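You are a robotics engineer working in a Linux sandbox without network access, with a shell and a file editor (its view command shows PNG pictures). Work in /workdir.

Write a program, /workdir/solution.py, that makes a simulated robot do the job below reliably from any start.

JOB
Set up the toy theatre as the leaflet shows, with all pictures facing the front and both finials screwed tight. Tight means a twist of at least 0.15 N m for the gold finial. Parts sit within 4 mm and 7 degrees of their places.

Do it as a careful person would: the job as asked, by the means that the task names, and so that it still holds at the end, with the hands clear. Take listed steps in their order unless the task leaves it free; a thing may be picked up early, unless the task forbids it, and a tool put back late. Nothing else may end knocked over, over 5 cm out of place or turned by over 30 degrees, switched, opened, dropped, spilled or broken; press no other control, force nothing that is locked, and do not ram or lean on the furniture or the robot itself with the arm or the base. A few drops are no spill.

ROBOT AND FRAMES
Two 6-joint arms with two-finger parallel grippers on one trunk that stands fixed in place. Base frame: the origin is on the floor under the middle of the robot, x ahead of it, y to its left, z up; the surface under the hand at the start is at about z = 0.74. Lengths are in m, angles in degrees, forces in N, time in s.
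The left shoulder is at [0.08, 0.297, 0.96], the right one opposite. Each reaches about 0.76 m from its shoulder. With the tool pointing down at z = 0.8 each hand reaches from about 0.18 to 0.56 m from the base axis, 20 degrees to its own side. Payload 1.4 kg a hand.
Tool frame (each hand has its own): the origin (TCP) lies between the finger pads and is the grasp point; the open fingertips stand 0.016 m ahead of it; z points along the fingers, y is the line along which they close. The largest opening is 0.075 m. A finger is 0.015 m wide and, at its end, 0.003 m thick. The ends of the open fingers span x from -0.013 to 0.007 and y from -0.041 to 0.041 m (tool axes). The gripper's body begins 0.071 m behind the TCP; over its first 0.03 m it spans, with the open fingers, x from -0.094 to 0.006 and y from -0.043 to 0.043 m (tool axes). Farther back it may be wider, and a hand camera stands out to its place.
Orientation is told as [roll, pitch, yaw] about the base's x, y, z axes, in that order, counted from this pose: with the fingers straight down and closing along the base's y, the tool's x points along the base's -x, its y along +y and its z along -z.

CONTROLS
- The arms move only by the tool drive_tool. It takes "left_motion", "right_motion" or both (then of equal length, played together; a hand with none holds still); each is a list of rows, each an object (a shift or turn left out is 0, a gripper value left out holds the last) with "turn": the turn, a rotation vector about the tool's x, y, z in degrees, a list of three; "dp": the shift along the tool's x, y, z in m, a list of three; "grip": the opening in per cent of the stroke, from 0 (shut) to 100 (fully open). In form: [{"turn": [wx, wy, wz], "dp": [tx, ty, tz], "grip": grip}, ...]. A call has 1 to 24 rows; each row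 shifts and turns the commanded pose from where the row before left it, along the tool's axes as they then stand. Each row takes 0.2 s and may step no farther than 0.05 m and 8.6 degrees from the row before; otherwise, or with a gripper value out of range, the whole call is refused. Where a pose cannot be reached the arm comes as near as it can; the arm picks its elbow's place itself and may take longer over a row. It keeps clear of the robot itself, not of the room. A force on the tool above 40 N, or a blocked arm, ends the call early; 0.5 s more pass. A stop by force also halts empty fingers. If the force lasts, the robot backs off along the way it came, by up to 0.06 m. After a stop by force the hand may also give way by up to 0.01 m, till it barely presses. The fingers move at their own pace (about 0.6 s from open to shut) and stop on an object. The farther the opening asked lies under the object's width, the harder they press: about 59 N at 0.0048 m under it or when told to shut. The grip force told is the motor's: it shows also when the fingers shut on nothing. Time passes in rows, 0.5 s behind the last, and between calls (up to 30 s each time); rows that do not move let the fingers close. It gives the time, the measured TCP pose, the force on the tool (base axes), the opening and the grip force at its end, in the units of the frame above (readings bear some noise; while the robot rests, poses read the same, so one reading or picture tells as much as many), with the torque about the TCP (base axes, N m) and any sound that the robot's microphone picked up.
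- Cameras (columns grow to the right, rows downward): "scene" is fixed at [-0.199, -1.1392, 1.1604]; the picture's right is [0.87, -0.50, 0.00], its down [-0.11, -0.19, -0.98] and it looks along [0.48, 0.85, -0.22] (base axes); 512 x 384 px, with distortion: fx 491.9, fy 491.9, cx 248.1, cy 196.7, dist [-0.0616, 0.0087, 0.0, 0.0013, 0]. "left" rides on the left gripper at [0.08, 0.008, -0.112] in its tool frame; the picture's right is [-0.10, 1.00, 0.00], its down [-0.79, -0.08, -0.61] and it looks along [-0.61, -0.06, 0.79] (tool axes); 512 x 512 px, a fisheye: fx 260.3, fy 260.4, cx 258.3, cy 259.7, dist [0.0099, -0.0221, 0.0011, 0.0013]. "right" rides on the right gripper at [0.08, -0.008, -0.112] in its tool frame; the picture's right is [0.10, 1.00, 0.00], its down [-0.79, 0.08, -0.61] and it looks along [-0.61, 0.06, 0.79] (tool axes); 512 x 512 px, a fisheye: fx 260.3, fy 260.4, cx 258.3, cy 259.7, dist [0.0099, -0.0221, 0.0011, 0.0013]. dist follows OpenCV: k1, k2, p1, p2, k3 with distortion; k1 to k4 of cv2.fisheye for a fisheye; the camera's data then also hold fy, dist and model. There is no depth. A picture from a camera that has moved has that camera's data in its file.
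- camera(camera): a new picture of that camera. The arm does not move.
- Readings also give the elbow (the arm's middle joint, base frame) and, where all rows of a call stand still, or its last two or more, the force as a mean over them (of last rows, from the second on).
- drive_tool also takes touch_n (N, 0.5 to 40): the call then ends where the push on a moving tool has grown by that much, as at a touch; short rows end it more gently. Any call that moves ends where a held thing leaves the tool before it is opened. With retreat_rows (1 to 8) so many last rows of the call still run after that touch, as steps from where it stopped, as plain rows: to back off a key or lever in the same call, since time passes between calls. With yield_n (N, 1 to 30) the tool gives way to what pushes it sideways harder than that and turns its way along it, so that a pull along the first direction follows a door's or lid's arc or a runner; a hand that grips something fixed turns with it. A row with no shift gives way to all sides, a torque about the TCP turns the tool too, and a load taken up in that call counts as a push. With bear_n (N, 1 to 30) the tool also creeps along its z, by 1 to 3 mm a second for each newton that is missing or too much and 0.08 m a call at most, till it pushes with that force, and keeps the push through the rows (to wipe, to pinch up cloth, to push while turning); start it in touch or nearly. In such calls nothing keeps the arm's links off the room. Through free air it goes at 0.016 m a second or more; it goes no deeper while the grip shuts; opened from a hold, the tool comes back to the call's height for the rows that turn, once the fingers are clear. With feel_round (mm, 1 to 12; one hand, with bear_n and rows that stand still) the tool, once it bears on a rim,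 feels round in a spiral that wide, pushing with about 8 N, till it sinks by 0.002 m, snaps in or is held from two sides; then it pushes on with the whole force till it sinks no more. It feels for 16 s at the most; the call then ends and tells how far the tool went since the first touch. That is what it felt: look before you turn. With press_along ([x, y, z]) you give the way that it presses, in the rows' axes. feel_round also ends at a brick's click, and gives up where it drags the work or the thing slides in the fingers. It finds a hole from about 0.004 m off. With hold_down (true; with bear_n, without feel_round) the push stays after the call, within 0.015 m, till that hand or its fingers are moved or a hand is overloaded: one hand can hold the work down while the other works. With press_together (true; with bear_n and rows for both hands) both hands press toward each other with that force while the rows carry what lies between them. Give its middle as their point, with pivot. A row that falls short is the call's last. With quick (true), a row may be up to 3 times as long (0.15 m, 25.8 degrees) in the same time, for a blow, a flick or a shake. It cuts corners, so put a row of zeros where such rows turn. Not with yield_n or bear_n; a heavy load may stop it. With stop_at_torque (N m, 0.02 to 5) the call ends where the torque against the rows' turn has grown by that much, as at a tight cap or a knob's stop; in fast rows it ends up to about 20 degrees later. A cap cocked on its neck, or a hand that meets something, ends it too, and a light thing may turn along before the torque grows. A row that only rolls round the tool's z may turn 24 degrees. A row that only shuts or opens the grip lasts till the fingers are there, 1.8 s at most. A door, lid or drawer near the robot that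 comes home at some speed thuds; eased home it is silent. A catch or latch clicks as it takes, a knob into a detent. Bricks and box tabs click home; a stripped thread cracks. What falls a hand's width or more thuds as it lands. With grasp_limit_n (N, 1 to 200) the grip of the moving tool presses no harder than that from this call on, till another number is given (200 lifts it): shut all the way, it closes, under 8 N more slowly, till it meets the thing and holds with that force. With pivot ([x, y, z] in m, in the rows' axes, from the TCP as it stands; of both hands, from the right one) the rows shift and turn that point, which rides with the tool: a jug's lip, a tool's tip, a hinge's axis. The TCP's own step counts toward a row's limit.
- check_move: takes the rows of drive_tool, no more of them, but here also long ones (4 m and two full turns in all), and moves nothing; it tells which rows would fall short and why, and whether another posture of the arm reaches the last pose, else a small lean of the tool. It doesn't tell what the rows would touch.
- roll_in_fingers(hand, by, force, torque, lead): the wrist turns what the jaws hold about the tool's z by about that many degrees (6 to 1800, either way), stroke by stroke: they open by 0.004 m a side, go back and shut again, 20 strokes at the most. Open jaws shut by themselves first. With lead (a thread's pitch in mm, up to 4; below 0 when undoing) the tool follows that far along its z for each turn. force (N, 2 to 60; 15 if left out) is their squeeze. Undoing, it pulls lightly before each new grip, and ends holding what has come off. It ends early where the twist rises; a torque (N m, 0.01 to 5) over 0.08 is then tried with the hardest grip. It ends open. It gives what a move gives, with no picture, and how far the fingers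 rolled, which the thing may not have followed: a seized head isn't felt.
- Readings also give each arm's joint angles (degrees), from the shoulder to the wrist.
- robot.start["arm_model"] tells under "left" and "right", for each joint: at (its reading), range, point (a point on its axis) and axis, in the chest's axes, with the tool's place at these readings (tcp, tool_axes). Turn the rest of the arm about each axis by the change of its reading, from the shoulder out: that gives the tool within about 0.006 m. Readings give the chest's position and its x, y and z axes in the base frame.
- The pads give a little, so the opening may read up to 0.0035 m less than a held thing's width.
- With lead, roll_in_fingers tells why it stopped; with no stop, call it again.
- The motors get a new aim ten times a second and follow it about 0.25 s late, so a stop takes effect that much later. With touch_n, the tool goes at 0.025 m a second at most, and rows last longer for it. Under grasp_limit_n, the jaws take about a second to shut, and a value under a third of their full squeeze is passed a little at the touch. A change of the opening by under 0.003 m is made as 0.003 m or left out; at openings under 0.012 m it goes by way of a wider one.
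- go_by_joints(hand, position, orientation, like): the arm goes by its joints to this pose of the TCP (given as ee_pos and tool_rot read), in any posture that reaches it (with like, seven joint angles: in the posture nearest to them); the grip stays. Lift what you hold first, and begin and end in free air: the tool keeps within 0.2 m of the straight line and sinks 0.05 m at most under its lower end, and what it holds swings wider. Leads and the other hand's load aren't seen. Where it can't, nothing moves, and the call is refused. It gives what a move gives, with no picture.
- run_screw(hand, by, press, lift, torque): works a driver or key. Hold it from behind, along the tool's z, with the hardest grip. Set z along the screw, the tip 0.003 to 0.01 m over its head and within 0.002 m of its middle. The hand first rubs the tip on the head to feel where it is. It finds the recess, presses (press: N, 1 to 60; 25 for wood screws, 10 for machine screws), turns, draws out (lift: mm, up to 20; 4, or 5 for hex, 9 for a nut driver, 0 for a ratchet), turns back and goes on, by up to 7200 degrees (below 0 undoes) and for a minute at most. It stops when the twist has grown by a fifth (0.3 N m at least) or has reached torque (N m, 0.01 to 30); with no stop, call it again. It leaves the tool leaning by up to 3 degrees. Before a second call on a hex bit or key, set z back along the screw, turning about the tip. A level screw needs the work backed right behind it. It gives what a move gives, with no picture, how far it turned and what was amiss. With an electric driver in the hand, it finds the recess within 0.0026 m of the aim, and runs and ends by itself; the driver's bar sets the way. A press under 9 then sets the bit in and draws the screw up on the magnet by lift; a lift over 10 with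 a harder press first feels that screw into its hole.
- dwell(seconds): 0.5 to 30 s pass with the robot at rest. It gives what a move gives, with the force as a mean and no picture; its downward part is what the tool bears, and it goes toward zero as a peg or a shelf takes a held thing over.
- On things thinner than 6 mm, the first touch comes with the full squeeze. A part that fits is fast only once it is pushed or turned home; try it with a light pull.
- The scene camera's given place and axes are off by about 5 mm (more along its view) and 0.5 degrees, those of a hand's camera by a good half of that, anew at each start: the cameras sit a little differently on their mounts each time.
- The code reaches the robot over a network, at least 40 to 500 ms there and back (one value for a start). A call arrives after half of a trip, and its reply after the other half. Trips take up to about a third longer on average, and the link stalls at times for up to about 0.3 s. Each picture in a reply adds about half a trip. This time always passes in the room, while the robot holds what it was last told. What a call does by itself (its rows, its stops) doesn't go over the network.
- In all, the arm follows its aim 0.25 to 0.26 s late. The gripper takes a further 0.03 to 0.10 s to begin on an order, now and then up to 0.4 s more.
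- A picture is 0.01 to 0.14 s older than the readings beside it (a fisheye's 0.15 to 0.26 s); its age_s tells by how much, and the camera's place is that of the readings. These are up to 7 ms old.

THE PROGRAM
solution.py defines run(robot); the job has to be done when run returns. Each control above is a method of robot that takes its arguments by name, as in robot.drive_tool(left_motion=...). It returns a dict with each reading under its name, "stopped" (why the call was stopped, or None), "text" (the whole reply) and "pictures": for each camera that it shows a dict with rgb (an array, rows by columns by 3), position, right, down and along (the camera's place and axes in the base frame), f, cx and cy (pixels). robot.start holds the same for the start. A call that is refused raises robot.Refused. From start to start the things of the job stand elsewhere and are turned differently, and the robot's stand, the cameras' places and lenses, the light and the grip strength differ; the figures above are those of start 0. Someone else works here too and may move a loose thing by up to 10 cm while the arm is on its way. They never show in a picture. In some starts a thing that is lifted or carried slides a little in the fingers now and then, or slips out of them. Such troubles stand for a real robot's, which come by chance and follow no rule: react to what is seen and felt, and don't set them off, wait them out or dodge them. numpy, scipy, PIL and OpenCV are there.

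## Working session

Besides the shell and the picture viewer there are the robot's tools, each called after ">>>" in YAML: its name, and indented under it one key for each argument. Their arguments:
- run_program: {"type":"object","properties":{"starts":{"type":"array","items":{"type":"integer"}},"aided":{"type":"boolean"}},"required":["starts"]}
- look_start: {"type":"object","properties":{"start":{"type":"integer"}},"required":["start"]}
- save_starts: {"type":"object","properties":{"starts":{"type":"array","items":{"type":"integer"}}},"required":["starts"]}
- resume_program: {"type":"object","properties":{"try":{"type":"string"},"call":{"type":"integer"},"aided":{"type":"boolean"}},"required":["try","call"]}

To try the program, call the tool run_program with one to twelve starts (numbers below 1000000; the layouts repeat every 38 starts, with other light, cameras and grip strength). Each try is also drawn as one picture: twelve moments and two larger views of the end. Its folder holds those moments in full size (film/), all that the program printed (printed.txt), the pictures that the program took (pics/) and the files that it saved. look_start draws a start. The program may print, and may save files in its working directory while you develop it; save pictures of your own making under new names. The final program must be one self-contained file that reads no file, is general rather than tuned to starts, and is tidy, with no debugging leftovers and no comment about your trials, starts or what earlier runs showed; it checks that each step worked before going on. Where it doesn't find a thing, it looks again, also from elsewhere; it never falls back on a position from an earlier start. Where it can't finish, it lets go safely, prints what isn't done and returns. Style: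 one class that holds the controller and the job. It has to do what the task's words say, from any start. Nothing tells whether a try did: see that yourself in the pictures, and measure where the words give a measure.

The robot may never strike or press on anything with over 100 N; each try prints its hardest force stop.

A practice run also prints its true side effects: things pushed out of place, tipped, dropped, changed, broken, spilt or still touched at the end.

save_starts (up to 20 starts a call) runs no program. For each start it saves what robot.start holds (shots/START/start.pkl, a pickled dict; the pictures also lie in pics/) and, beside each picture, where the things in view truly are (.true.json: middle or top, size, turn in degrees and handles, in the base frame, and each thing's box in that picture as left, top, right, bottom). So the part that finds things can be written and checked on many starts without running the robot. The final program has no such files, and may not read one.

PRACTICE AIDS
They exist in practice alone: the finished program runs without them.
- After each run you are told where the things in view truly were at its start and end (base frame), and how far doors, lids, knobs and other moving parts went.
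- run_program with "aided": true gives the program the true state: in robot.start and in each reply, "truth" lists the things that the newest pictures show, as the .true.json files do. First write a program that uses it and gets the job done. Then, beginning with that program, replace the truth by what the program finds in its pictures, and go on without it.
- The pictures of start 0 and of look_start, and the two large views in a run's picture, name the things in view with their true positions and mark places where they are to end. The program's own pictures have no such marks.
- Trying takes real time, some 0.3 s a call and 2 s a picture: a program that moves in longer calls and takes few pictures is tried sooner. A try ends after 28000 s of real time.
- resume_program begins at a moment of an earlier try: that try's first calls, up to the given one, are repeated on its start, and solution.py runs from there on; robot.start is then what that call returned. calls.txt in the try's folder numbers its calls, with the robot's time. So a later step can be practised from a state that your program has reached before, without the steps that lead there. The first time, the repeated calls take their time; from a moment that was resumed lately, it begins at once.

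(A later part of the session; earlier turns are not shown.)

```bash
cd /workdir/dev; cat arm.py plan.py
```

```text
from kit import *


# ---------------------------------------------------------------- the arms

UPPER_ARM, FOREARM, FOREARM_BEND, WRIST = 0.264, np.hypot(0.245, 0.06), np.arctan2(0.06, 0.245), 0.074
TOOL_FROM_WRIST = np.array([0.044, 0, 0.1663])
JOINT_RANGES = DEG * np.array([(-140, -88, 2, -88, -88, -118), (140, 118, 175, 88, 88, 118)])
JOINT_LEVERS = np.array([0.5, 0.5, 0.45, 0.3, 0.25, 0.15])
# A finger's sections (mm): z, y of its inner and its outer face, x of its slanted edge
FINGER = np.array([(16, 0, 2.5, -5), (5, 0, 4.6, -15), (-6, 0, 6.3, -23), (-20, 0.8, 11, -36), (-34, 2, 17, -60),
                   (-48, 3, 23, -94), (-58, 3, 24, -94)])


def to_joints(hand, tools):
    """The joint angles for tool poses, and how far they stay from the arm's limits (negative: out of reach)."""
    wrist = tools[..., :3, 3] - tools[..., :3, :3] @ TOOL_FROM_WRIST - hand.shoulder
    swing = np.arctan2(wrist[..., 1], wrist[..., 0])
    local = spin(-swing[..., None] * Z) @ tools[..., :3, :3]
    pitch = np.arctan2(local[..., 0, 2], local[..., 2, 2])
    local = spin(-pitch[..., None] * Y) @ local
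    out, up = length(wrist[..., :2]) - 0.02 - WRIST * np.sin(pitch), wrist[..., 2] - WRIST * np.cos(pitch)
    span = np.hypot(out, up)
    bend = np.arccos(np.clip((span ** 2 - UPPER_ARM ** 2 - FOREARM ** 2) / (2 * UPPER_ARM * FOREARM), -1, 1))
    lean = np.arctan2(out, up) - np.arctan2(FOREARM * np.sin(bend), UPPER_ARM + FOREARM * np.cos(bend))
    joints = np.stack([swing, lean, bend + FOREARM_BEND, (pitch - lean - bend - FOREARM_BEND + np.pi) % (2 * np.pi) - np.pi,
                       np.arctan2(local[..., 1, 2], local[..., 2, 2]), np.arctan2(local[..., 0, 1], local[..., 0, 0])], -1)
    spare = np.minimum(joints - JOINT_RANGES[0], JOINT_RANGES[1] - joints).min(-1)
    return joints, np.minimum(spare, 10 * (UPPER_ARM + FOREARM - span))


def to_links(hand, joints):
    """The tool's pose at these joint angles, and each joint's place and axis."""
    axes = np.array([Z, Y, Y, Y, -X, -Z])
    steps = np.array([hand.shoulder, 0.02 * X, UPPER_ARM * Z, (-0.06, 0, 0.245), WRIST * Z, 0 * Z])
    link, places, directions = np.eye(4), [], []
    for k in range(6):
        link = link @ pose(steps[k], spin(joints[..., k, None] * axes[k]))
        places.append(link[..., :3, 3])
        directions.append(link[..., :3, :3] @ axes[k])
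    return Thing(tool=link @ pose(TOOL_FROM_WRIST), places=np.stack(places, -2), axes=np.stack(directions, -2))


def error_effects(hand, joints):
    """How each unknown of the arm's calibration shifts and turns the tool, in the tool's axes."""
    links = to_links(hand, joints)
    tip, axes = links.tool[..., None, :3, 3], links.tool[..., :3, :3]
    masses = np.concatenate([links.places[..., 2:5, :], apply(links.tool, [(-0.04, 0, -0.1)]).reshape(tip.shape)], -2)
    levers = np.cross(masses[..., None, :, :] - links.places[..., :, None, :], -Z)
    beyond = np.array([(1, 1, 1, 1), (1, 1, 1, 1), (0, 1, 1, 1), (0, 0, 1, 1), (0, 0, 0, 1), (0, 0, 0, 1)])
    loads = np.einsum('...jmk,...jk,jm->...j', levers, links.axes, beyond * (1, 0.7, 0.3, 0.7)) / (1, 0.8, 0.4, 0.1, 0.05, 0.02)
    each = np.concatenate([np.cross(links.axes, tip - links.places) @ axes, links.axes @ axes], -1)
    stand = np.concatenate([np.concatenate([axes, 0 * axes], -1),
                            np.concatenate([np.cross(np.eye(3), tip - (0.45, 0, 0.75)) @ axes, axes], -1)], -2)
    effects = [each * factor[..., None] for factor in (joints ** 0, joints ** 0, loads, np.tanh(8 * loads))]
    return np.swapaxes(np.concatenate(effects + [stand, 0 * each + np.eye(6)], -2), -1, -2)


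# The unknowns: each joint's passing play, offset, sag and play under load; the arm's stand; the tool's mount
ERROR_SIZES = np.r_[np.outer([0.35, 0.8, 0.5, 0.4], [1, 0.6, 0.6, 1, 1.3, 1.5]).ravel() * DEG, np.diag(spread((10, 10, 4), (0.3, 0.3, 1.2))),
                    np.diag(spread(1.5, 1.7))]


def true_tool(hand, joints):
    return nudge(to_links(hand, joints).tool, error_effects(hand, joints) @ hand.errors)


def joints_for(hand, tools):
    """The joint readings at which the tool truly has these poses, and how far they stay from the limits."""
    joints, spare = to_joints(hand, tools)
    for _ in range(2):
        errors = error_effects(hand, joints) @ hand.errors
        joints, spare = to_joints(hand, tools @ inverse(nudge(np.eye(4), errors)))
    return joints, spare


def tool_doubt(hand):
    """The uncertainty of the tool's true pose, as a matrix root."""
    effects = error_effects(hand, hand.joints)
    return np.linalg.cholesky(effects @ hand.doubts @ effects.T)


def learn_errors(hand, root, values, covariance):
    """Kalman step: a picture moved the tool by root @ values and left this share of its uncertainty."""
    gain = hand.doubts @ np.linalg.solve(root, error_effects(hand, hand.joints)).T
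    hand.errors = hand.errors + gain @ values
    hand.doubts = hand.doubts - gain @ (np.eye(6) - covariance) @ gain.T


def forget_play(hand, travel):
    """The joints' play changes as they move."""
    kept = np.r_[np.full(6, 0.95 * np.exp(-travel / 0.5)), np.full(len(ERROR_SIZES) - 6, 0.9998)]
    hand.errors = hand.errors * kept
    hand.doubts = hand.doubts * np.outer(kept, kept) + np.diag((1 - kept ** 2) * ERROR_SIZES ** 2)


def finger_model(side):
    rings = [np.array([(6, inner, z), (6, outer, z), (back, outer, z), (back, inner, z)]) * (1, side, 1)
             for z, inner, outer, back in FINGER]
    return shape(*[loft(first, second, 'hand', exact=second[0, 2] > -50) for first, second in zip(rings, rings[1:])])


def palm_model():
    return shape(box((-94, 7), (-45, 45), (-80, -56), 'hand', exact=False),
                 box((68, 92), (-18, 18), (-140, -122), 'hand', exact=False),
                 loft(ring(30, -80, (-44, 0), 8), ring(34, -270, (-44, 0), 8), 'hand', exact=False))


def make_hand(name, start):
    side = 1 if name == 'left' else -1
    tool = frame(name + ' hand', None, np.eye(4), palm_model())
    hand = Thing(name=name, side=side, shoulder=np.add(start['chest position'], (0.06, 0.3 * side, 0)), tool=tool,
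                 fingers=[frame(f'{name} finger {k}', tool, np.eye(4), finger_model(k)) for k in (1, -1)],
                 errors=0 * ERROR_SIZES, doubts=np.diag(ERROR_SIZES ** 2), joints=None, held=None)
    take_readings(hand, start)
    hand.eye = frame(name + ' camera', tool, inverse(hand.read) @ camera_pose(start['pictures'][name]))
    return hand


def camera_pose(picture):
    return pose(picture['position'], Rotation.from_matrix(np.c_[picture['right'], picture['down'], picture['along']]).as_matrix())


def take_readings(hand, reply):
    axes = Rotation.from_euler('xyz', reply[hand.name + '_tool_rot'], degrees=True).as_matrix() @ TOOL_DOWN
    hand.read, hand.opening = pose(reply[hand.name + '_ee_pos'], axes), reply[hand.name + '_width']
    hand.force, hand.torque = np.array(reply[hand.name + '_wrist_force']), np.array(reply[hand.name + '_ft_torque'])
    joints = to_joints(hand, hand.read)[0]
    if hand.joints is not None and length(joints - hand.joints) > 0.2 * DEG:
        forget_play(hand, length(joints - hand.joints))
    hand.joints, hand.tool.pose = joints, true_tool(hand, joints)
    for finger, side in zip(hand.fingers, (1, -1)):
        finger.pose = pose(side * hand.opening / 2 * Y)


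# ---------------------------------------------------------------- room to move

def finger_balls():
    """Balls (x, y, z, radius) that fill a finger."""
    balls, z = [], 13.8
    while z > -56:
        outer, back = (np.interp(-z, -FINGER[:, 0], FINGER[:, column]) for column in (2, 3))
        radius = max(2.2, 0.55 * outer)
        ends = 6 - 0.8 * radius, back + 0.8 * radius
        balls += [(x, outer / 2, z, radius) for x in np.linspace(*ends, int((ends[0] - ends[1]) / (1.7 * radius)) + 2)]
        z -= 1.7 * radius
    return np.array(balls) * MM


FINGER_BALLS = finger_balls()
PALM_BALLS = MM * np.array([(x, y, -70, 14) for x in np.linspace(-83, -4, 5) for y in np.linspace(-34, 34, 5)]
                           + [(-44, 0, z, 32) for z in (-105, -135, -165, -195)] + [(-84, 0, -93, 19)]
                           + [(x, 0, -114, 9) for x in (0, 20, 40, 58)] + [(80, y, -112, 18) for y in (-10, 10)])


def gripper_balls(opening, load=()):
    """Balls that fill the gripper and the points that it carries, in the tool's axes."""
    finger = FINGER_BALLS + (0, opening / 2, 0, 0)
    load = np.reshape(load, (-1, 3))
    load = load[thin_out(load, 7 * MM)]
    return np.r_[finger, finger * (1, -1, 1, 1), PALM_BALLS, np.c_[load, np.full(len(load), 1 * MM)]]


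def arm_balls(hand, joints, tools, gripper):
    """The middles and the radii of balls that fill the gripper and its arm."""
    links = to_links(hand, joints)
    elbow, bend, wrist = (links.places[:, k] for k in (2, 3, 4))
    arm = [wrist + 0.045 * links.axes[:, 4], (wrist + bend) / 2] + [bend + share * (elbow - bend) for share in np.linspace(0, 1, 6)]
    return np.concatenate([apply(tools, gripper[:, :3]), np.stack(arm, 1)], 1), np.r_[gripper[:, 3], 0.036, 0.038, [0.05] * 6]


def gaps_between(middles, radii, other):
    """For each set of balls, its least distance from another arm's balls."""
    others, sizes = other[0][0], other[1]
    gaps = np.full(len(middles), 1.0)
    for k in np.flatnonzero(cKDTree(others).query(middles, distance_upper_bound=0.16)[0].min(1) < 1):
        gaps[k] = (cdist(middles[k], others) - radii[:, None] - sizes).min()
    return gaps


def gaps_in(room, middles, radii, give=0):
    """For each set of balls, its least distance from the things, the table, the leaflet and the robot's trunk.

    The fingertips may come nearer to the table by 'give'."""
    x, y, z = np.moveaxis(apply(inverse(room.board), middles), -1, 0)
    floor = np.where((np.abs(x + 0.025) < 0.152) & (np.abs(y) < 0.382), -0.018, -0.024)
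    leaflet = np.maximum.reduce([0.175 + 0.25 * z - x, np.abs(y) - 0.31, z - 0.26])
    trunk = np.maximum(middles[..., 0] - 0.12, middles[..., 2] - 0.93)
    gaps = np.minimum.reduce([z - floor + give * (radii < 4 * MM), leaflet, trunk]) - radii
    for some in (radii <= 0.015, radii > 0.015):
        near = room.things.query(middles[:, some], distance_upper_bound=radii[some].max() + 0.025)[0]
        gaps[:, some] = np.minimum(gaps[:, some], near - radii[some])
    return gaps.min(1, initial=0.025)
from find import *


# ---------------------------------------------------------------- grips

PAD = MM * np.array([(-3, 14.5), (4, 14.5), (-7, 8), (3, 8), (-12, 1), (2, 1), (-14, -6), (0, -6)])  # tool x, z
EDGE_HOLDS = {  # where a cutout that lies flat has parallel edges: closing axis, width, middle (y, z)
    'flower bank': [(2, 29, (0, 14.5)), (2, 26, (-55, 23))], 'creature': [(1, 43, (0, 26)), (1, 51, (0, 5))],
    'pine tree': [(1, 12, (0, 22)), (1, 45, (0, 29))], 'oak tree': [(1, 15, (0, 40)), (1, 68, (0, 78))],
    'tower': [(1, 28, (0, 45)), (1, 28, (0, 80))], 'mountain': [(2, 41, (56, 30)), (2, 61, (8, 30))], 'night sky': [],
}


def holds_of(part):
    """Where the part has parallel faces (mm): closing axis, width, middles, and how far past these the fingertips may go."""
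    def line(x, y, zs):
        return [(x, y, z) for z in zs]

    if part.kind == 'cutout':
        face = part.model.skin[part.model.skin[:, 0] < -1.9 * MM] * (0, 1, 1)
        face = face[np.argsort(-cKDTree(face).query_ball_point(face, 8 * MM, return_length=True), kind='stable')]
        return [(0, 4, face[thin_out(face, 0.006 + part.model.radius / 8)] / MM, (9,))] + [
            (axis, width, [(0, *middle)], (1.5,)) for axis, width, middle in EDGE_HOLDS[part.name]]
    if part.kind == 'post':
        inward, heights = -np.sign(part.place[1, 3]), (24, 50, 80, 110, 130)
        return [(0, 16, line(0, 0, heights), (2.5, 5.5, 11)), (1, 16, line(0, 0, heights), (2.5,)),
                (1, 27.5, line(0, 5.7 * inward, (26,)), (2.5, 5.5, 11)), (1, 23, line(0, 3.5 * inward, (58,)), (2.5, 5.5, 11)),
                (1, 40.6, line(0, 12.3 * inward, (133,)), (2.5, 5.5, 11))]
    if part.kind == 'arch':
        ys = (-75, -45, -20, 0, 20, 45, 75)
        return [(0, 24, [(-2, y, 4) for y in ys], (4, 9)), (0, 4, [(-12, y, 21 - abs(y) / 5) for y in ys[2:5]], (7,)),
                (2, 8, [(3, y, 4) for y in ys], (8,))]
    return [(0, 24, [(0, 0, 6)], (4,))]


def make_grips(part):
    """All poses of the tool, in the part's axes, in which it can hold the part, with their widths and costs."""
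    tree, found = cKDTree(part.model.skin), []
    angles = np.arange(0, 360, 15)[:, None] * DEG
    for axis, width, middles, depths in holds_of(part):
        across = np.eye(3)[axis]
        axes = spin(angles * across) @ np.roll(np.eye(3), axis - 1, 0)
        axes = np.concatenate([axes, axes * (-1, -1, 1)])
        if part.kind == 'finial':
            axes = (spin(angles[:12] * Z)[:, None] @ axes).reshape(-1, 3, 3)
        tools = np.concatenate([pose((np.array(middles)[:, None] + (depth - 16) * axes[:, :, 2]) * MM, axes).reshape(-1, 4, 4)
                                for depth in depths])
        pads = [np.insert(PAD, 1, side * width * MM / 2, 1) for side in (1, -1)]
        touch = np.sort([(tree.query(apply(tools, pad), distance_upper_bound=2.3 * MM)[0] < 1).mean(1) for pad in pads], 0)
        touch = 0.6 * touch[0] + 0.4 * touch[1]
        some = np.flatnonzero(touch > (0.45 if width == 4 else 0))
        balls = gripper_balls((width + 5) * MM)
        some = some[(tree.query(apply(tools[some], balls[:, :3]), distance_upper_bound=0.04)[0] > balls[:, 3]
                     + np.where(balls[:, 2] < -0.055, 5 * MM, 0)).all(1)]
        found.append((tools[some], np.full(len(some), width * MM), touch[some]))
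    tools, widths, touch = (np.concatenate(each) for each in zip(*found))
    lever = length((tools[:, :3, 3] - part.model.middle) * (1, 1, 0.3))
    return Thing(poses=tools, widths=widths, costs=1.5 * (1 - touch) ** 2 + (lever / 0.075) ** 2)


def shortlist(hand, grips, costs, most):
    """The cheapest of the hand's grips that differ from each other, as holds."""
    order = np.argsort(costs)[:np.isfinite(costs).sum()]
    tools = grips.poses[order]
    order = order[thin_out(np.c_[tools[:, :3, 3] / 0.04, 1.5 * tools[:, :3, 2], tools[:, :3, 1]], 1)]
    return [Thing(hand=hand, index=k, pose=grips.poses[k], width=grips.widths[k]) for k in order[:most]]


def way_out(tools):
    """The direction in which open fingers leave these poses: backward and upward, without brushing what is between them."""
    return unit(0.7 * (Z - tools[..., :3, 1] * tools[..., 2:3, 1]) - tools[..., :3, 2])


def grip_costs(hand, part, grips, place, room, slack, skew=np.eye(4)):
    """What each grip costs with the part at this place, with the fingers opened by the slack on either side.

    The cost is infinite where the arm can't reach the grip, leave it and lift it, or has no room to."""
    tools = place @ skew @ grips.poses
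    costs = np.full(len(tools), np.inf)
    near = np.flatnonzero((to_joints(hand, tools)[1] > -8 * DEG) & (tools[:, 2, 2] < 0.3))
    itself = cKDTree(apply(place, part.model.skin))
    for width in np.unique(grips.widths[near]):
        some = near[grips.widths[near] == width]
        out = way_out(tools[some])
        stops = np.array([shifted(tools[some], shift) for shift in (0, 0.016 * out, 0.04 * out, 0.025 * Z)])
        joints, spare = joints_for(hand, stops)
        spare, gaps = spare.min(0), np.full(len(some), 1.0)
        gripper = gripper_balls(min(width + 2 * slack, 0.075))
        for k in range(len(stops)):
            free = np.flatnonzero((spare > 2 * DEG) & (gaps > 2.5 * MM))
            middles, radii = arm_balls(hand, joints[k, free], stops[k, free], gripper)
            gaps[free] = np.minimum(gaps[free], gaps_in(room, middles, radii, 4 * MM))
            if k < 3:
                gaps[free] *= (itself.query(middles, distance_upper_bound=0.06)[0] > radii + 0.5 * MM).all(1)
        costs[some] = np.where((spare > 2 * DEG) & (gaps > 2.5 * MM), grips.costs[some] + 2.5 * np.exp(-spare / (6 * DEG))
                               + 3 * np.exp(-np.maximum(gaps, 0) / (4 * MM)), np.inf)
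    return costs


def holds_agree(first, second, model):
    """Whether each gripper, opened, can come straight to its hold on the model while the other has its own."""
    for still, moving in ((first, second), (second, first)):
        shut, opened = gripper_balls(still.width), gripper_balls(min(moving.width + 0.02, 0.075))
        middles = apply(moving.pose @ pose(-np.arange(0, 0.05, 0.015)[:, None] * Z), opened[:, :3])
        if gaps_between(middles, opened[:, 3], (apply(still.pose, shut[:, :3])[None], shut[:, 3])).min() < 0.01:
            return False
        if (cKDTree(model.skin).query(middles[1:], distance_upper_bound=0.04)[0] < opened[:, 3]).any():
            return False
    return True
```

```bash
cd /workdir/dev; cat job.py
```

```text
from plan import *


# ---------------------------------------------------------------- the controller and the job

HANDOVER_COST = 2.0


class TheatreBuilder:
    def __init__(self, robot):
        self.robot = robot
        self.chance = np.random.default_rng(0)
        self.hands = [make_hand(name, robot.start) for name in ('left', 'right')]
        self.left, self.right = self.hands
        self.board = frame('board', None, pose((0.6, 0, TABLE_HEIGHT + 24 * MM)), board_model())
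        self.stage = frame('stage', self.board, pose(), stage_model())
        self.table = frame('table', self.board, pose(), table_model())
        self.parts = make_parts()
        self.optics = {}

    def other(self, hand):
        return self.right if hand is self.left else self.left

    def nodes(self):
        return [self.board, self.stage, self.table] + [part for part in self.parts if part.parent is not None]

    # ------------------------------------------------------------ moving

    def call(self, control, **arguments):
        reply = getattr(self.robot, control)(**arguments)
        for hand in self.hands:
            take_readings(hand, reply)
        return reply

    def drive(self, hand, reads, **options):
        """Moves the hand on through these poses as it reads them; says why it stopped short, if it did."""
        steps = twist_to(np.concatenate([hand.read[None], reads[:-1]]), reads)
        rows = [{'dp': step[:3].tolist(), 'turn': (step[3:] / DEG).tolist()} for step in steps]
        for start in range(0, len(rows), 24):
            reply = self.call('drive_tool', **{hand.name + '_motion': rows[start:start + 24]}, **options)
            if reply['stopped']:
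                return reply['stopped']

    def move(self, hand, goal, step=0.012, **options):
        """Moves the tool along a straight line to a true pose."""
        twist = twist_to(hand.read, to_links(hand, joints_for(hand, goal)[0]).tool)
        count = int(max(length(twist[:3]) / step, length(twist[3:]) / (step * 4))) + 1
        return self.drive(hand, nudge(hand.read, np.arange(1, count + 1)[:, None] / count * twist), **options)

    def set_opening(self, hand, opening):
        self.call('drive_tool', **{hand.name + '_motion': [{'grip': float(np.clip(opening / 0.075, 0, 1) * 100)}]})

    def room(self, without=()):
        """What the arms have to keep clear of."""
        skins = [apply(world(node), node.model.skin) for node in self.nodes()
                 if node is not self.table and not any(node is each for each in (*without, *(h.held for h in self.hands)))]
        skin = np.concatenate(skins)
        return Thing(board=self.board.pose, things=cKDTree(skin[skin[:, 2] > TABLE_HEIGHT + 5 * MM], balanced_tree=False))

    def balls(self, hand):
        """Balls that fill the gripper and what it holds."""
        return gripper_balls(hand.opening, apply(inverse(hand.tool.pose) @ world(hand.held), hand.held.model.skin)
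                             if hand.held else ())

    def body(self, hand):
        return arm_balls(hand, hand.joints[None], hand.tool.pose[None], self.balls(hand))

    def route(self, hand, goal):
        """Joint angles along a free way to the true pose; None if there is none."""
        room, gripper, other = self.room(), self.balls(hand), self.body(self.other(hand))
        ends = np.array([hand.joints, joints_for(hand, goal)[0]])
        tips = true_tool(hand, ends)[:, :3, 3]

        def gaps(joints):
            balls = arm_balls(hand, joints, true_tool(hand, joints), gripper)
            return np.minimum(gaps_in(room, *balls), gaps_between(*balls, other) - 0.012)

        end_gaps = gaps(ends)

        def free(joints):
            near = end_gaps + 0.3 * cdist(true_tool(hand, joints)[:, :3, 3], tips) - 1.5 * MM
            return gaps(joints) > np.minimum(0.02, near.min(1))

        def between(first, second):
            return np.linspace(first, second, int(length((second - first) * JOINT_LEVERS) / 0.01) + 3)

        stops = ends
        blocked = set()
        for wander in (0, 0.05, 0.08, 0.12, 0.16):
            if wander:
                tools = true_tool(hand, ends[0] + np.clip(self.chance.uniform(-0.3, 1.3, (150, 1)), 0, 1) * (ends[1] - ends[0]))
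                tools = nudge(tools, np.c_[np.zeros((150, 3)), self.chance.normal(0, 3 * wander, (150, 3))])
                tools[:, :3, 3] += self.chance.normal((-0.3, 0, 1), 0.7, (150, 3)) * wander
                joints, spare = joints_for(hand, tools)
                joints = joints[spare > 3 * DEG][:50]
                stops = np.r_[stops, joints[free(joints)]] if len(joints) else stops
            costs = cdist(stops * JOINT_LEVERS, stops * JOINT_LEVERS) + 0.03
            for first, second in blocked:
                costs[first, second] = costs[second, first] = 0
            for _ in range(60):
                way, before = [1], dijkstra(costs, indices=0, return_predecessors=True)[1]
                while way[0] > 0:
                    way.insert(0, before[way[0]])
                if way[0] < 0:
                    break
                legs = [(first, second, between(stops[first], stops[second])) for first, second in zip(way, way[1:])]
                closed = next(((first, second) for first, second, joints in legs
                               if not (free(joints[1::4]).all() and free(joints).all())), None)
                if closed is None:
                    return np.concatenate([joints for _, _, joints in legs])
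                blocked.add(closed)
                costs[closed] = costs[closed[::-1]] = 0

    def travel(self, hand, goal):
        """Takes the tool round all known things to a true pose; says whether it got there."""
        way = self.route(hand, goal)
        if way is None:
            return False
        steps = twist_to(*(to_links(hand, joints).tool for joints in (way[:-1], way[1:])))
        rows = np.r_[0, np.cumsum(np.max([length(steps[:, :3]) / 0.04, length(steps[:, 3:]) / (7.5 * DEG),
                                          np.abs(np.diff(way, axis=0)).max(1) / (9 * DEG)], 0) + 1e-9)]
        count = int(rows[-1]) + 3
        pace = np.minimum(1, 0.38 * np.minimum(np.arange(count) + 1, count - np.arange(count)))
        joints = np.array([np.interp(np.cumsum(pace) / pace.sum() * rows[-1], rows, angles) for angles in way.T]).T
        return not self.drive(hand, to_links(hand, joints).tool)

    # ------------------------------------------------------------ looking

    def view_of(self, hand, picture):
        blinds = [node for each in self.hands for node in (each.tool, *each.fingers)]
        self.optics[hand.name] = view = make_view(picture, hand.eye, blinds)
        view.hand = hand
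        return view

    def snap(self, hand):
        return self.view_of(hand, self.robot.camera(camera=hand.name)['pictures'][hand.name])

    def align(self, views, loose=(), stage_doubt=(0.5, 0.2)):
        """Fits the hands that took the views, the stage and the loose nodes (node, uncertainty) to the pictures.

        The result tells whether the pictures bore the fit out; if not, nothing is changed."""
        shift, turn = stage_doubt
        free = [(view.hand.tool, tool_doubt(view.hand)) for view in views]
        free += [(self.stage, spread(shift, turn)[:, [0, 1, 5]]), *loose]
        before = [node.pose for node, _ in free]
        wanted = [self.board, self.stage] + [node for node, _ in loose if node is not self.board]
        result = fit(views, self.nodes(), wanted, free)
        result.good = all(count > 80 and share > 0.45 for count, share in result.by_view)
        if not result.good:
            for (node, _), place in zip(free, before):
                node.pose = place
            return result
        for k, view in enumerate(views):
            own = slice(6 * k, 6 * k + 6)
            learn_errors(view.hand, free[k][1], result.values[own], result.covariance[own, own])
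        return result

    def keep(self, view):
        """The view as it stays when the hands move on."""
        return Thing(**{**vars(view), 'eye': frozen(view.eye), 'blinds': [frozen(node) for node in view.blinds]})

    def aim(self, hand, points, distance, elevation, apart=(), avoid=()):
        """Takes the hand to where its camera sees the points from about this distance and elevation.

        It prefers directions that differ from those of the cameras 'apart', and leaves room for the arms 'avoid'."""
        target = points.mean(0)
        azimuths, slopes, offs, rolls, ranges = (each.ravel() for each in np.meshgrid(
            np.arange(-120, 121, 15) * DEG, np.arange(25, 86, 12) * DEG, np.array([12, 24, 36]) * DEG,
            np.array([-30, 0, 30]) * DEG, distance * np.array([1, 1.25, 1.6])))
        sights = spin(azimuths[:, None] * Z) @ spin(slopes[:, None] * Y)
        cameras = pose(target - ranges[:, None] * sights[:, :, 0], sights @ spin(rolls[:, None] * X)
                       @ spin(-offs[:, None] * Y) @ np.c_[Y, Z, X])
        tools = cameras @ inverse(hand.eye.pose)
        joints, spare = joints_for(hand, tools)
        costs = (((slopes - elevation) / (25 * DEG)) ** 2 + ((offs - 22 * DEG) / (22 * DEG)) ** 2 + 0.4 * np.abs(rolls)
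                 + 4 * np.log(ranges / distance) + 1.5 * length((joints - hand.joints) * JOINT_LEVERS))
        for place in apart:
            costs += 2.5 * np.exp(-(length(sights[:, :, 0] - unit(target - place)) / 0.6) ** 2)
        order = np.argsort(costs)
        order = order[spare[order] > 5 * DEG]
        room, gripper, resting_at, offers = self.room(), self.balls(hand), hand.tool.pose, []
        lens = self.optics[hand.name]
        for some in np.split(order, range(30, len(order), 30)):
            if len(some) == 0 or len(offers) > 2 and costs[some[0]] > sorted(offers)[0][0]:
                break
            balls = arm_balls(hand, joints[some], tools[some], gripper)
            gaps = np.min([gaps_in(room, *balls)] + [gaps_between(*balls, arm) - 0.025
                                                      for arm in (self.body(self.other(hand)), *avoid)], 0)
            for k in some[gaps > 0.024]:
                hand.tool.pose = tools[k]
                pixels = project(lens, points)
                depths = look_along(lens, pixels, self.nodes())[2]
                seen = in_picture(lens, pixels, 15) & (depths > length(points - cameras[k, :3, 3]) - 0.025)
                offers.append((costs[k] + 6 * (1 - seen.mean()), k))
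        hand.tool.pose = resting_at
        return any(self.travel(hand, tools[k]) for _, k in sorted(offers)[:3])

    def look(self, hands, loose=(), stage_doubt=(0.5, 0.2)):
        """Takes pictures and fits the scene to them; a fit that fails is tried again with more doubt about the arms."""
        for _ in range(3):
            views = [self.snap(hand) for hand in hands]
            result = self.align(views, loose, stage_doubt)
            if result.good:
                break
            for hand in hands:
                hand.doubts = hand.doubts + np.diag(ERROR_SIZES ** 2) / 4
            stage_doubt = (stage_doubt[0] + 3, stage_doubt[1] + 1)
        result.views = [self.keep(view) for view in views]
        return result

    # ------------------------------------------------------------ finding things

    def lock_on_board(self, views):
        """Finds the board with the stage in the views; says whether it did."""
        floor = frame('floor', None, pose(TABLE_HEIGHT * Z), shape(box((150, 900), (-700, 700), (5, 6), 'table', exact=False)))
        patch = shape(box((-84, 84), (-114, 114), (0, 18), 'red', 'wood'), box((-120, 120), (-150, 150), (0, 0.1), 'board'))
        guesses = [(score, place, view) for view in views
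                   for score, place in suggest(backdrop(view, [floor]), patch, [Z], np.arange(-30, 31, 6) * DEG, 2)]
        before = self.board.pose
        for _, place, view in sorted(guesses, key=lambda each: -each[0]):
            self.board.pose = place @ pose(18 * MM * Z)
            for doubt in (2, 0.5):
                free = [(view.hand.tool, doubt * tool_doubt(view.hand)), (self.board, doubt * spread(10, 2.5)[:, [0, 1, 5]])]
                result = fit([view], self.nodes(), [self.board, self.stage], free)
            for hand in self.hands:
                hand.tool.pose = true_tool(hand, hand.joints)
            if result.share['stage'] > 0.55 and result.share['board'] > 0.45 and any(
                    self.align(some, [(self.board, spread(15, 2)[:, [0, 1, 5]])]).good for some in (views, [view])):
                return True
        self.board.pose = before
        return False

    def find_board(self):
        views = [self.view_of(hand, self.robot.start['pictures'][hand.name]) for hand in self.hands]
        for view in views:
            fit([view], view.hand.fingers, view.hand.fingers, [(view.eye, spread(3, 0.3))])
        if self.lock_on_board(views):
            return True
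        for hand in self.hands:
            self.set_opening(hand, 0)
        for x, y in ((0.33, 0.2), (0.38, 0.14), (0.27, 0.3)):
            for hand in self.hands:
                self.travel(hand, pose((x, y * hand.side, TABLE_HEIGHT + 0.24), spin(-15 * DEG * Y) @ TOOL_DOWN))
            if self.lock_on_board([self.snap(hand) for hand in self.hands]):
                return True
        return False

    def locate(self, parts, views):
        """Puts these parts where the views show them; returns those that they don't show."""
        usual = [(part, self.board.pose @ home) for part in parts for home in part.homes]
        last = [(part.guide, world(part)) for part in parts if part.parent is not None]
        for part in parts:
            part.parent = None
        known, missing = self.nodes(), list(parts)
        backs = [backdrop(view, known) for view in views]
        offers = [(*weigh(views, known, part.model, place), part) for part, place in usual]
        for first in {id(part.guide): part for part in parts}.values():
            seen = [weigh(views, known, guide, place) for guide, place in last if guide is first.guide]
            for _, place in seen + sightings(backs, known, first.guide, first.ups)[:8]:
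                offers += [(*reading, part) for part in parts if part.guide is first.guide
                           for reading in readings_of(views, known, part, place)]
        while offers:
            score, place, part = max(offers, key=lambda offer: offer[0])
            if score < 0.8:
                break
            part.parent, part.pose = self.board, inverse(self.board.pose) @ place
            missing = [each for each in missing if each is not part]
            offers = [(*weigh(views, self.nodes(), other.model, there), other)
                      if worth > 0.55 and length(there[:3, 3] - place[:3, 3]) < part.model.radius + other.model.radius
                      else (worth, there, other) for worth, there, other in offers
                      if other is not part and not clash(part, place, other, there)]
        return missing

    def scan(self, hand, xs, ys, apart=(), elevation=65 * DEG):
        """A view of this stretch of the board (mm), or none."""
        points = apply(self.board.pose, np.mgrid[xs[0]:xs[1]:5j, ys[0]:ys[1]:5j, -15:0:1j].reshape(3, -1).T * MM)
        if self.aim(hand, points, 0.3, elevation, [view.eye.pose[:3, 3] for view in apart]):
            result = self.look([hand])
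            if result.good:
                return result.views
        return []

    def survey(self):
        views = []
        for hand in self.hands:
            self.set_opening(hand, 0)
        for hand, xs, ys in ((self.right, (-190, 60), (-420, -160)), (self.right, (-20, 190), (-420, -160)),
                             (self.left, (-200, 150), (-200, 100))):
            views += self.scan(hand, xs, ys, views)
        return views

    # ------------------------------------------------------------ choosing holds

    def goal_costs(self, hand, part, grips):
        place = world(self.stage) @ part.place
        slants = np.arccos(np.clip(-(place @ grips.poses)[:, 2, 2], -1, 1))
        return grip_costs(hand, part, grips, place, self.room([part]), 4.5 * MM) + (slants / (50 * DEG)) ** 2

    def source_costs(self, hand, part, grips):
        """What each grip costs where the part lies, and its skew: a loose post rolls into line as the fingers shut."""
        loose = part.kind == 'post' and world(part)[2, 2] < 0.8
        angles = np.array([0, -12, 12, -24, 24] if loose else [0]) * DEG
        skews, room = turned(angles[:, None] * Z), self.room([part])
        costs = np.array([grip_costs(hand, part, grips, world(part), room, 7 * MM, skew) + (angle / (18 * DEG)) ** 2
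                          for skew, angle in zip(skews, angles)])
        return costs.min(0), skews[costs.argmin(0)]

    def meeting(self, part, giver, taker):
        """A pose in the air at which the part can pass from one hold to the other; None if there is none."""
        if not holds_agree(giver, taker, part.model):
            return None
        axes = Rotation.random(12000, random_state=self.chance).as_matrix()
        spot = np.array([min(0.36, self.board.pose[0, 3] - 0.12), self.board.pose[1, 3] / 2, TABLE_HEIGHT + 0.13])
        strays = self.chance.normal((0, 0, 0.03), (0.04, 0.06, 0.04), (len(axes), 3))
        places = pose(spot + strays - axes @ (giver.pose[:3, 3] + taker.pose[:3, 3]) / 2, axes)
        costs = length(strays) / 0.1
        for hold in (giver, taker):
            spare = to_joints(hold.hand, places @ hold.pose)[1]
            costs += np.where(spare > 10 * DEG, 3 * np.exp(-np.abs(spare) / (15 * DEG)), np.inf)
        room = self.room([part])
        for k in np.argsort(costs)[:min(25, np.isfinite(costs).sum())]:
            arms, gaps = [], []
            for hold in (giver, taker):
                tools = places[k] @ hold.pose @ pose(np.array([0 * Z, -0.05 * Z]))
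                joints, spare = joints_for(hold.hand, tools)
                load = apply(inverse(hold.pose), part.model.skin)
                gaps += [gaps_in(room, *arm_balls(hold.hand, joints, tools, gripper_balls(hold.width + 0.02, load))) - 0.02,
                         spare - 5 * DEG]
                arms.append(arm_balls(hold.hand, joints, tools, PALM_BALLS))
            if np.min(gaps) > 0 and min(gaps_between(*arms[0], arms[1]).min(), gaps_between(*arms[1], arms[0]).min()) > 0.015:
                return places[k]

    def plan(self, part):
        """The cheapest chain of holds that takes the part to the stage, and the poses at which it changes hands."""
        grips = part.grips = part.grips or make_grips(part)
        ends = {hand.name: self.goal_costs(hand, part, grips) for hand in self.hands}
        firsts = []
        for hand in self.hands:
            if hand.held is part:
                now = Thing(poses=inverse(part.pose)[None], widths=np.array([hand.width]), costs=np.zeros(1))
                firsts.append((shortlist(hand, now, now.costs, 1)[0], 0, self.goal_costs(hand, part, now)[0]))
            elif part.parent is self.board:
                costs, skews = self.source_costs(hand, part, grips)
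                for hold in shortlist(hand, grips, costs, 10) + shortlist(hand, grips, costs + ends[hand.name], 2):
                    hold.skew = skews[hold.index]
                    firsts.append((hold, costs[hold.index], ends[hand.name][hold.index] - grips.costs[hold.index]))
        lasts = {hand.name: shortlist(hand, grips, ends[hand.name], 12) for hand in self.hands}
        middles = {hand.name: shortlist(hand, grips, grips.costs + self.chance.random(len(grips.costs)), 40) for hand in self.hands}
        chains = []
        for first, cost, rest in firsts:
            own, other = first.hand.name, self.other(first.hand).name
            chains.append((cost + rest, [first]))
            chains += [(cost + HANDOVER_COST + ends[other][last.index], [first, last]) for last in lasts[other]]
            chains += [(cost + 2 * HANDOVER_COST + grips.costs[middle.index] + ends[own][last.index], [first, middle, last])
                       for middle in middles[other] for last in lasts[own][:4]]
        meetings = {}
        for cost, holds in sorted(chains, key=lambda chain: chain[0]):
            if cost == np.inf:
                break
            for giver, taker in zip(holds, holds[1:]):
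                if (id(giver), id(taker)) not in meetings:
                    meetings[id(giver), id(taker)] = self.meeting(part, giver, taker)
                taker.meeting = meetings[id(giver), id(taker)]
                if taker.meeting is None:
                    break
            else:
                return cost, holds
        return np.inf, []

    def build(self):
        if not self.find_board():
            return
        for part in self.parts:
            if part.homes:
                part.parent, part.pose = self.board, part.homes[0]
        self.views = self.survey()
        self.locate(self.parts[7:], self.views)


def run(robot):
    TheatreBuilder(robot).build()
```

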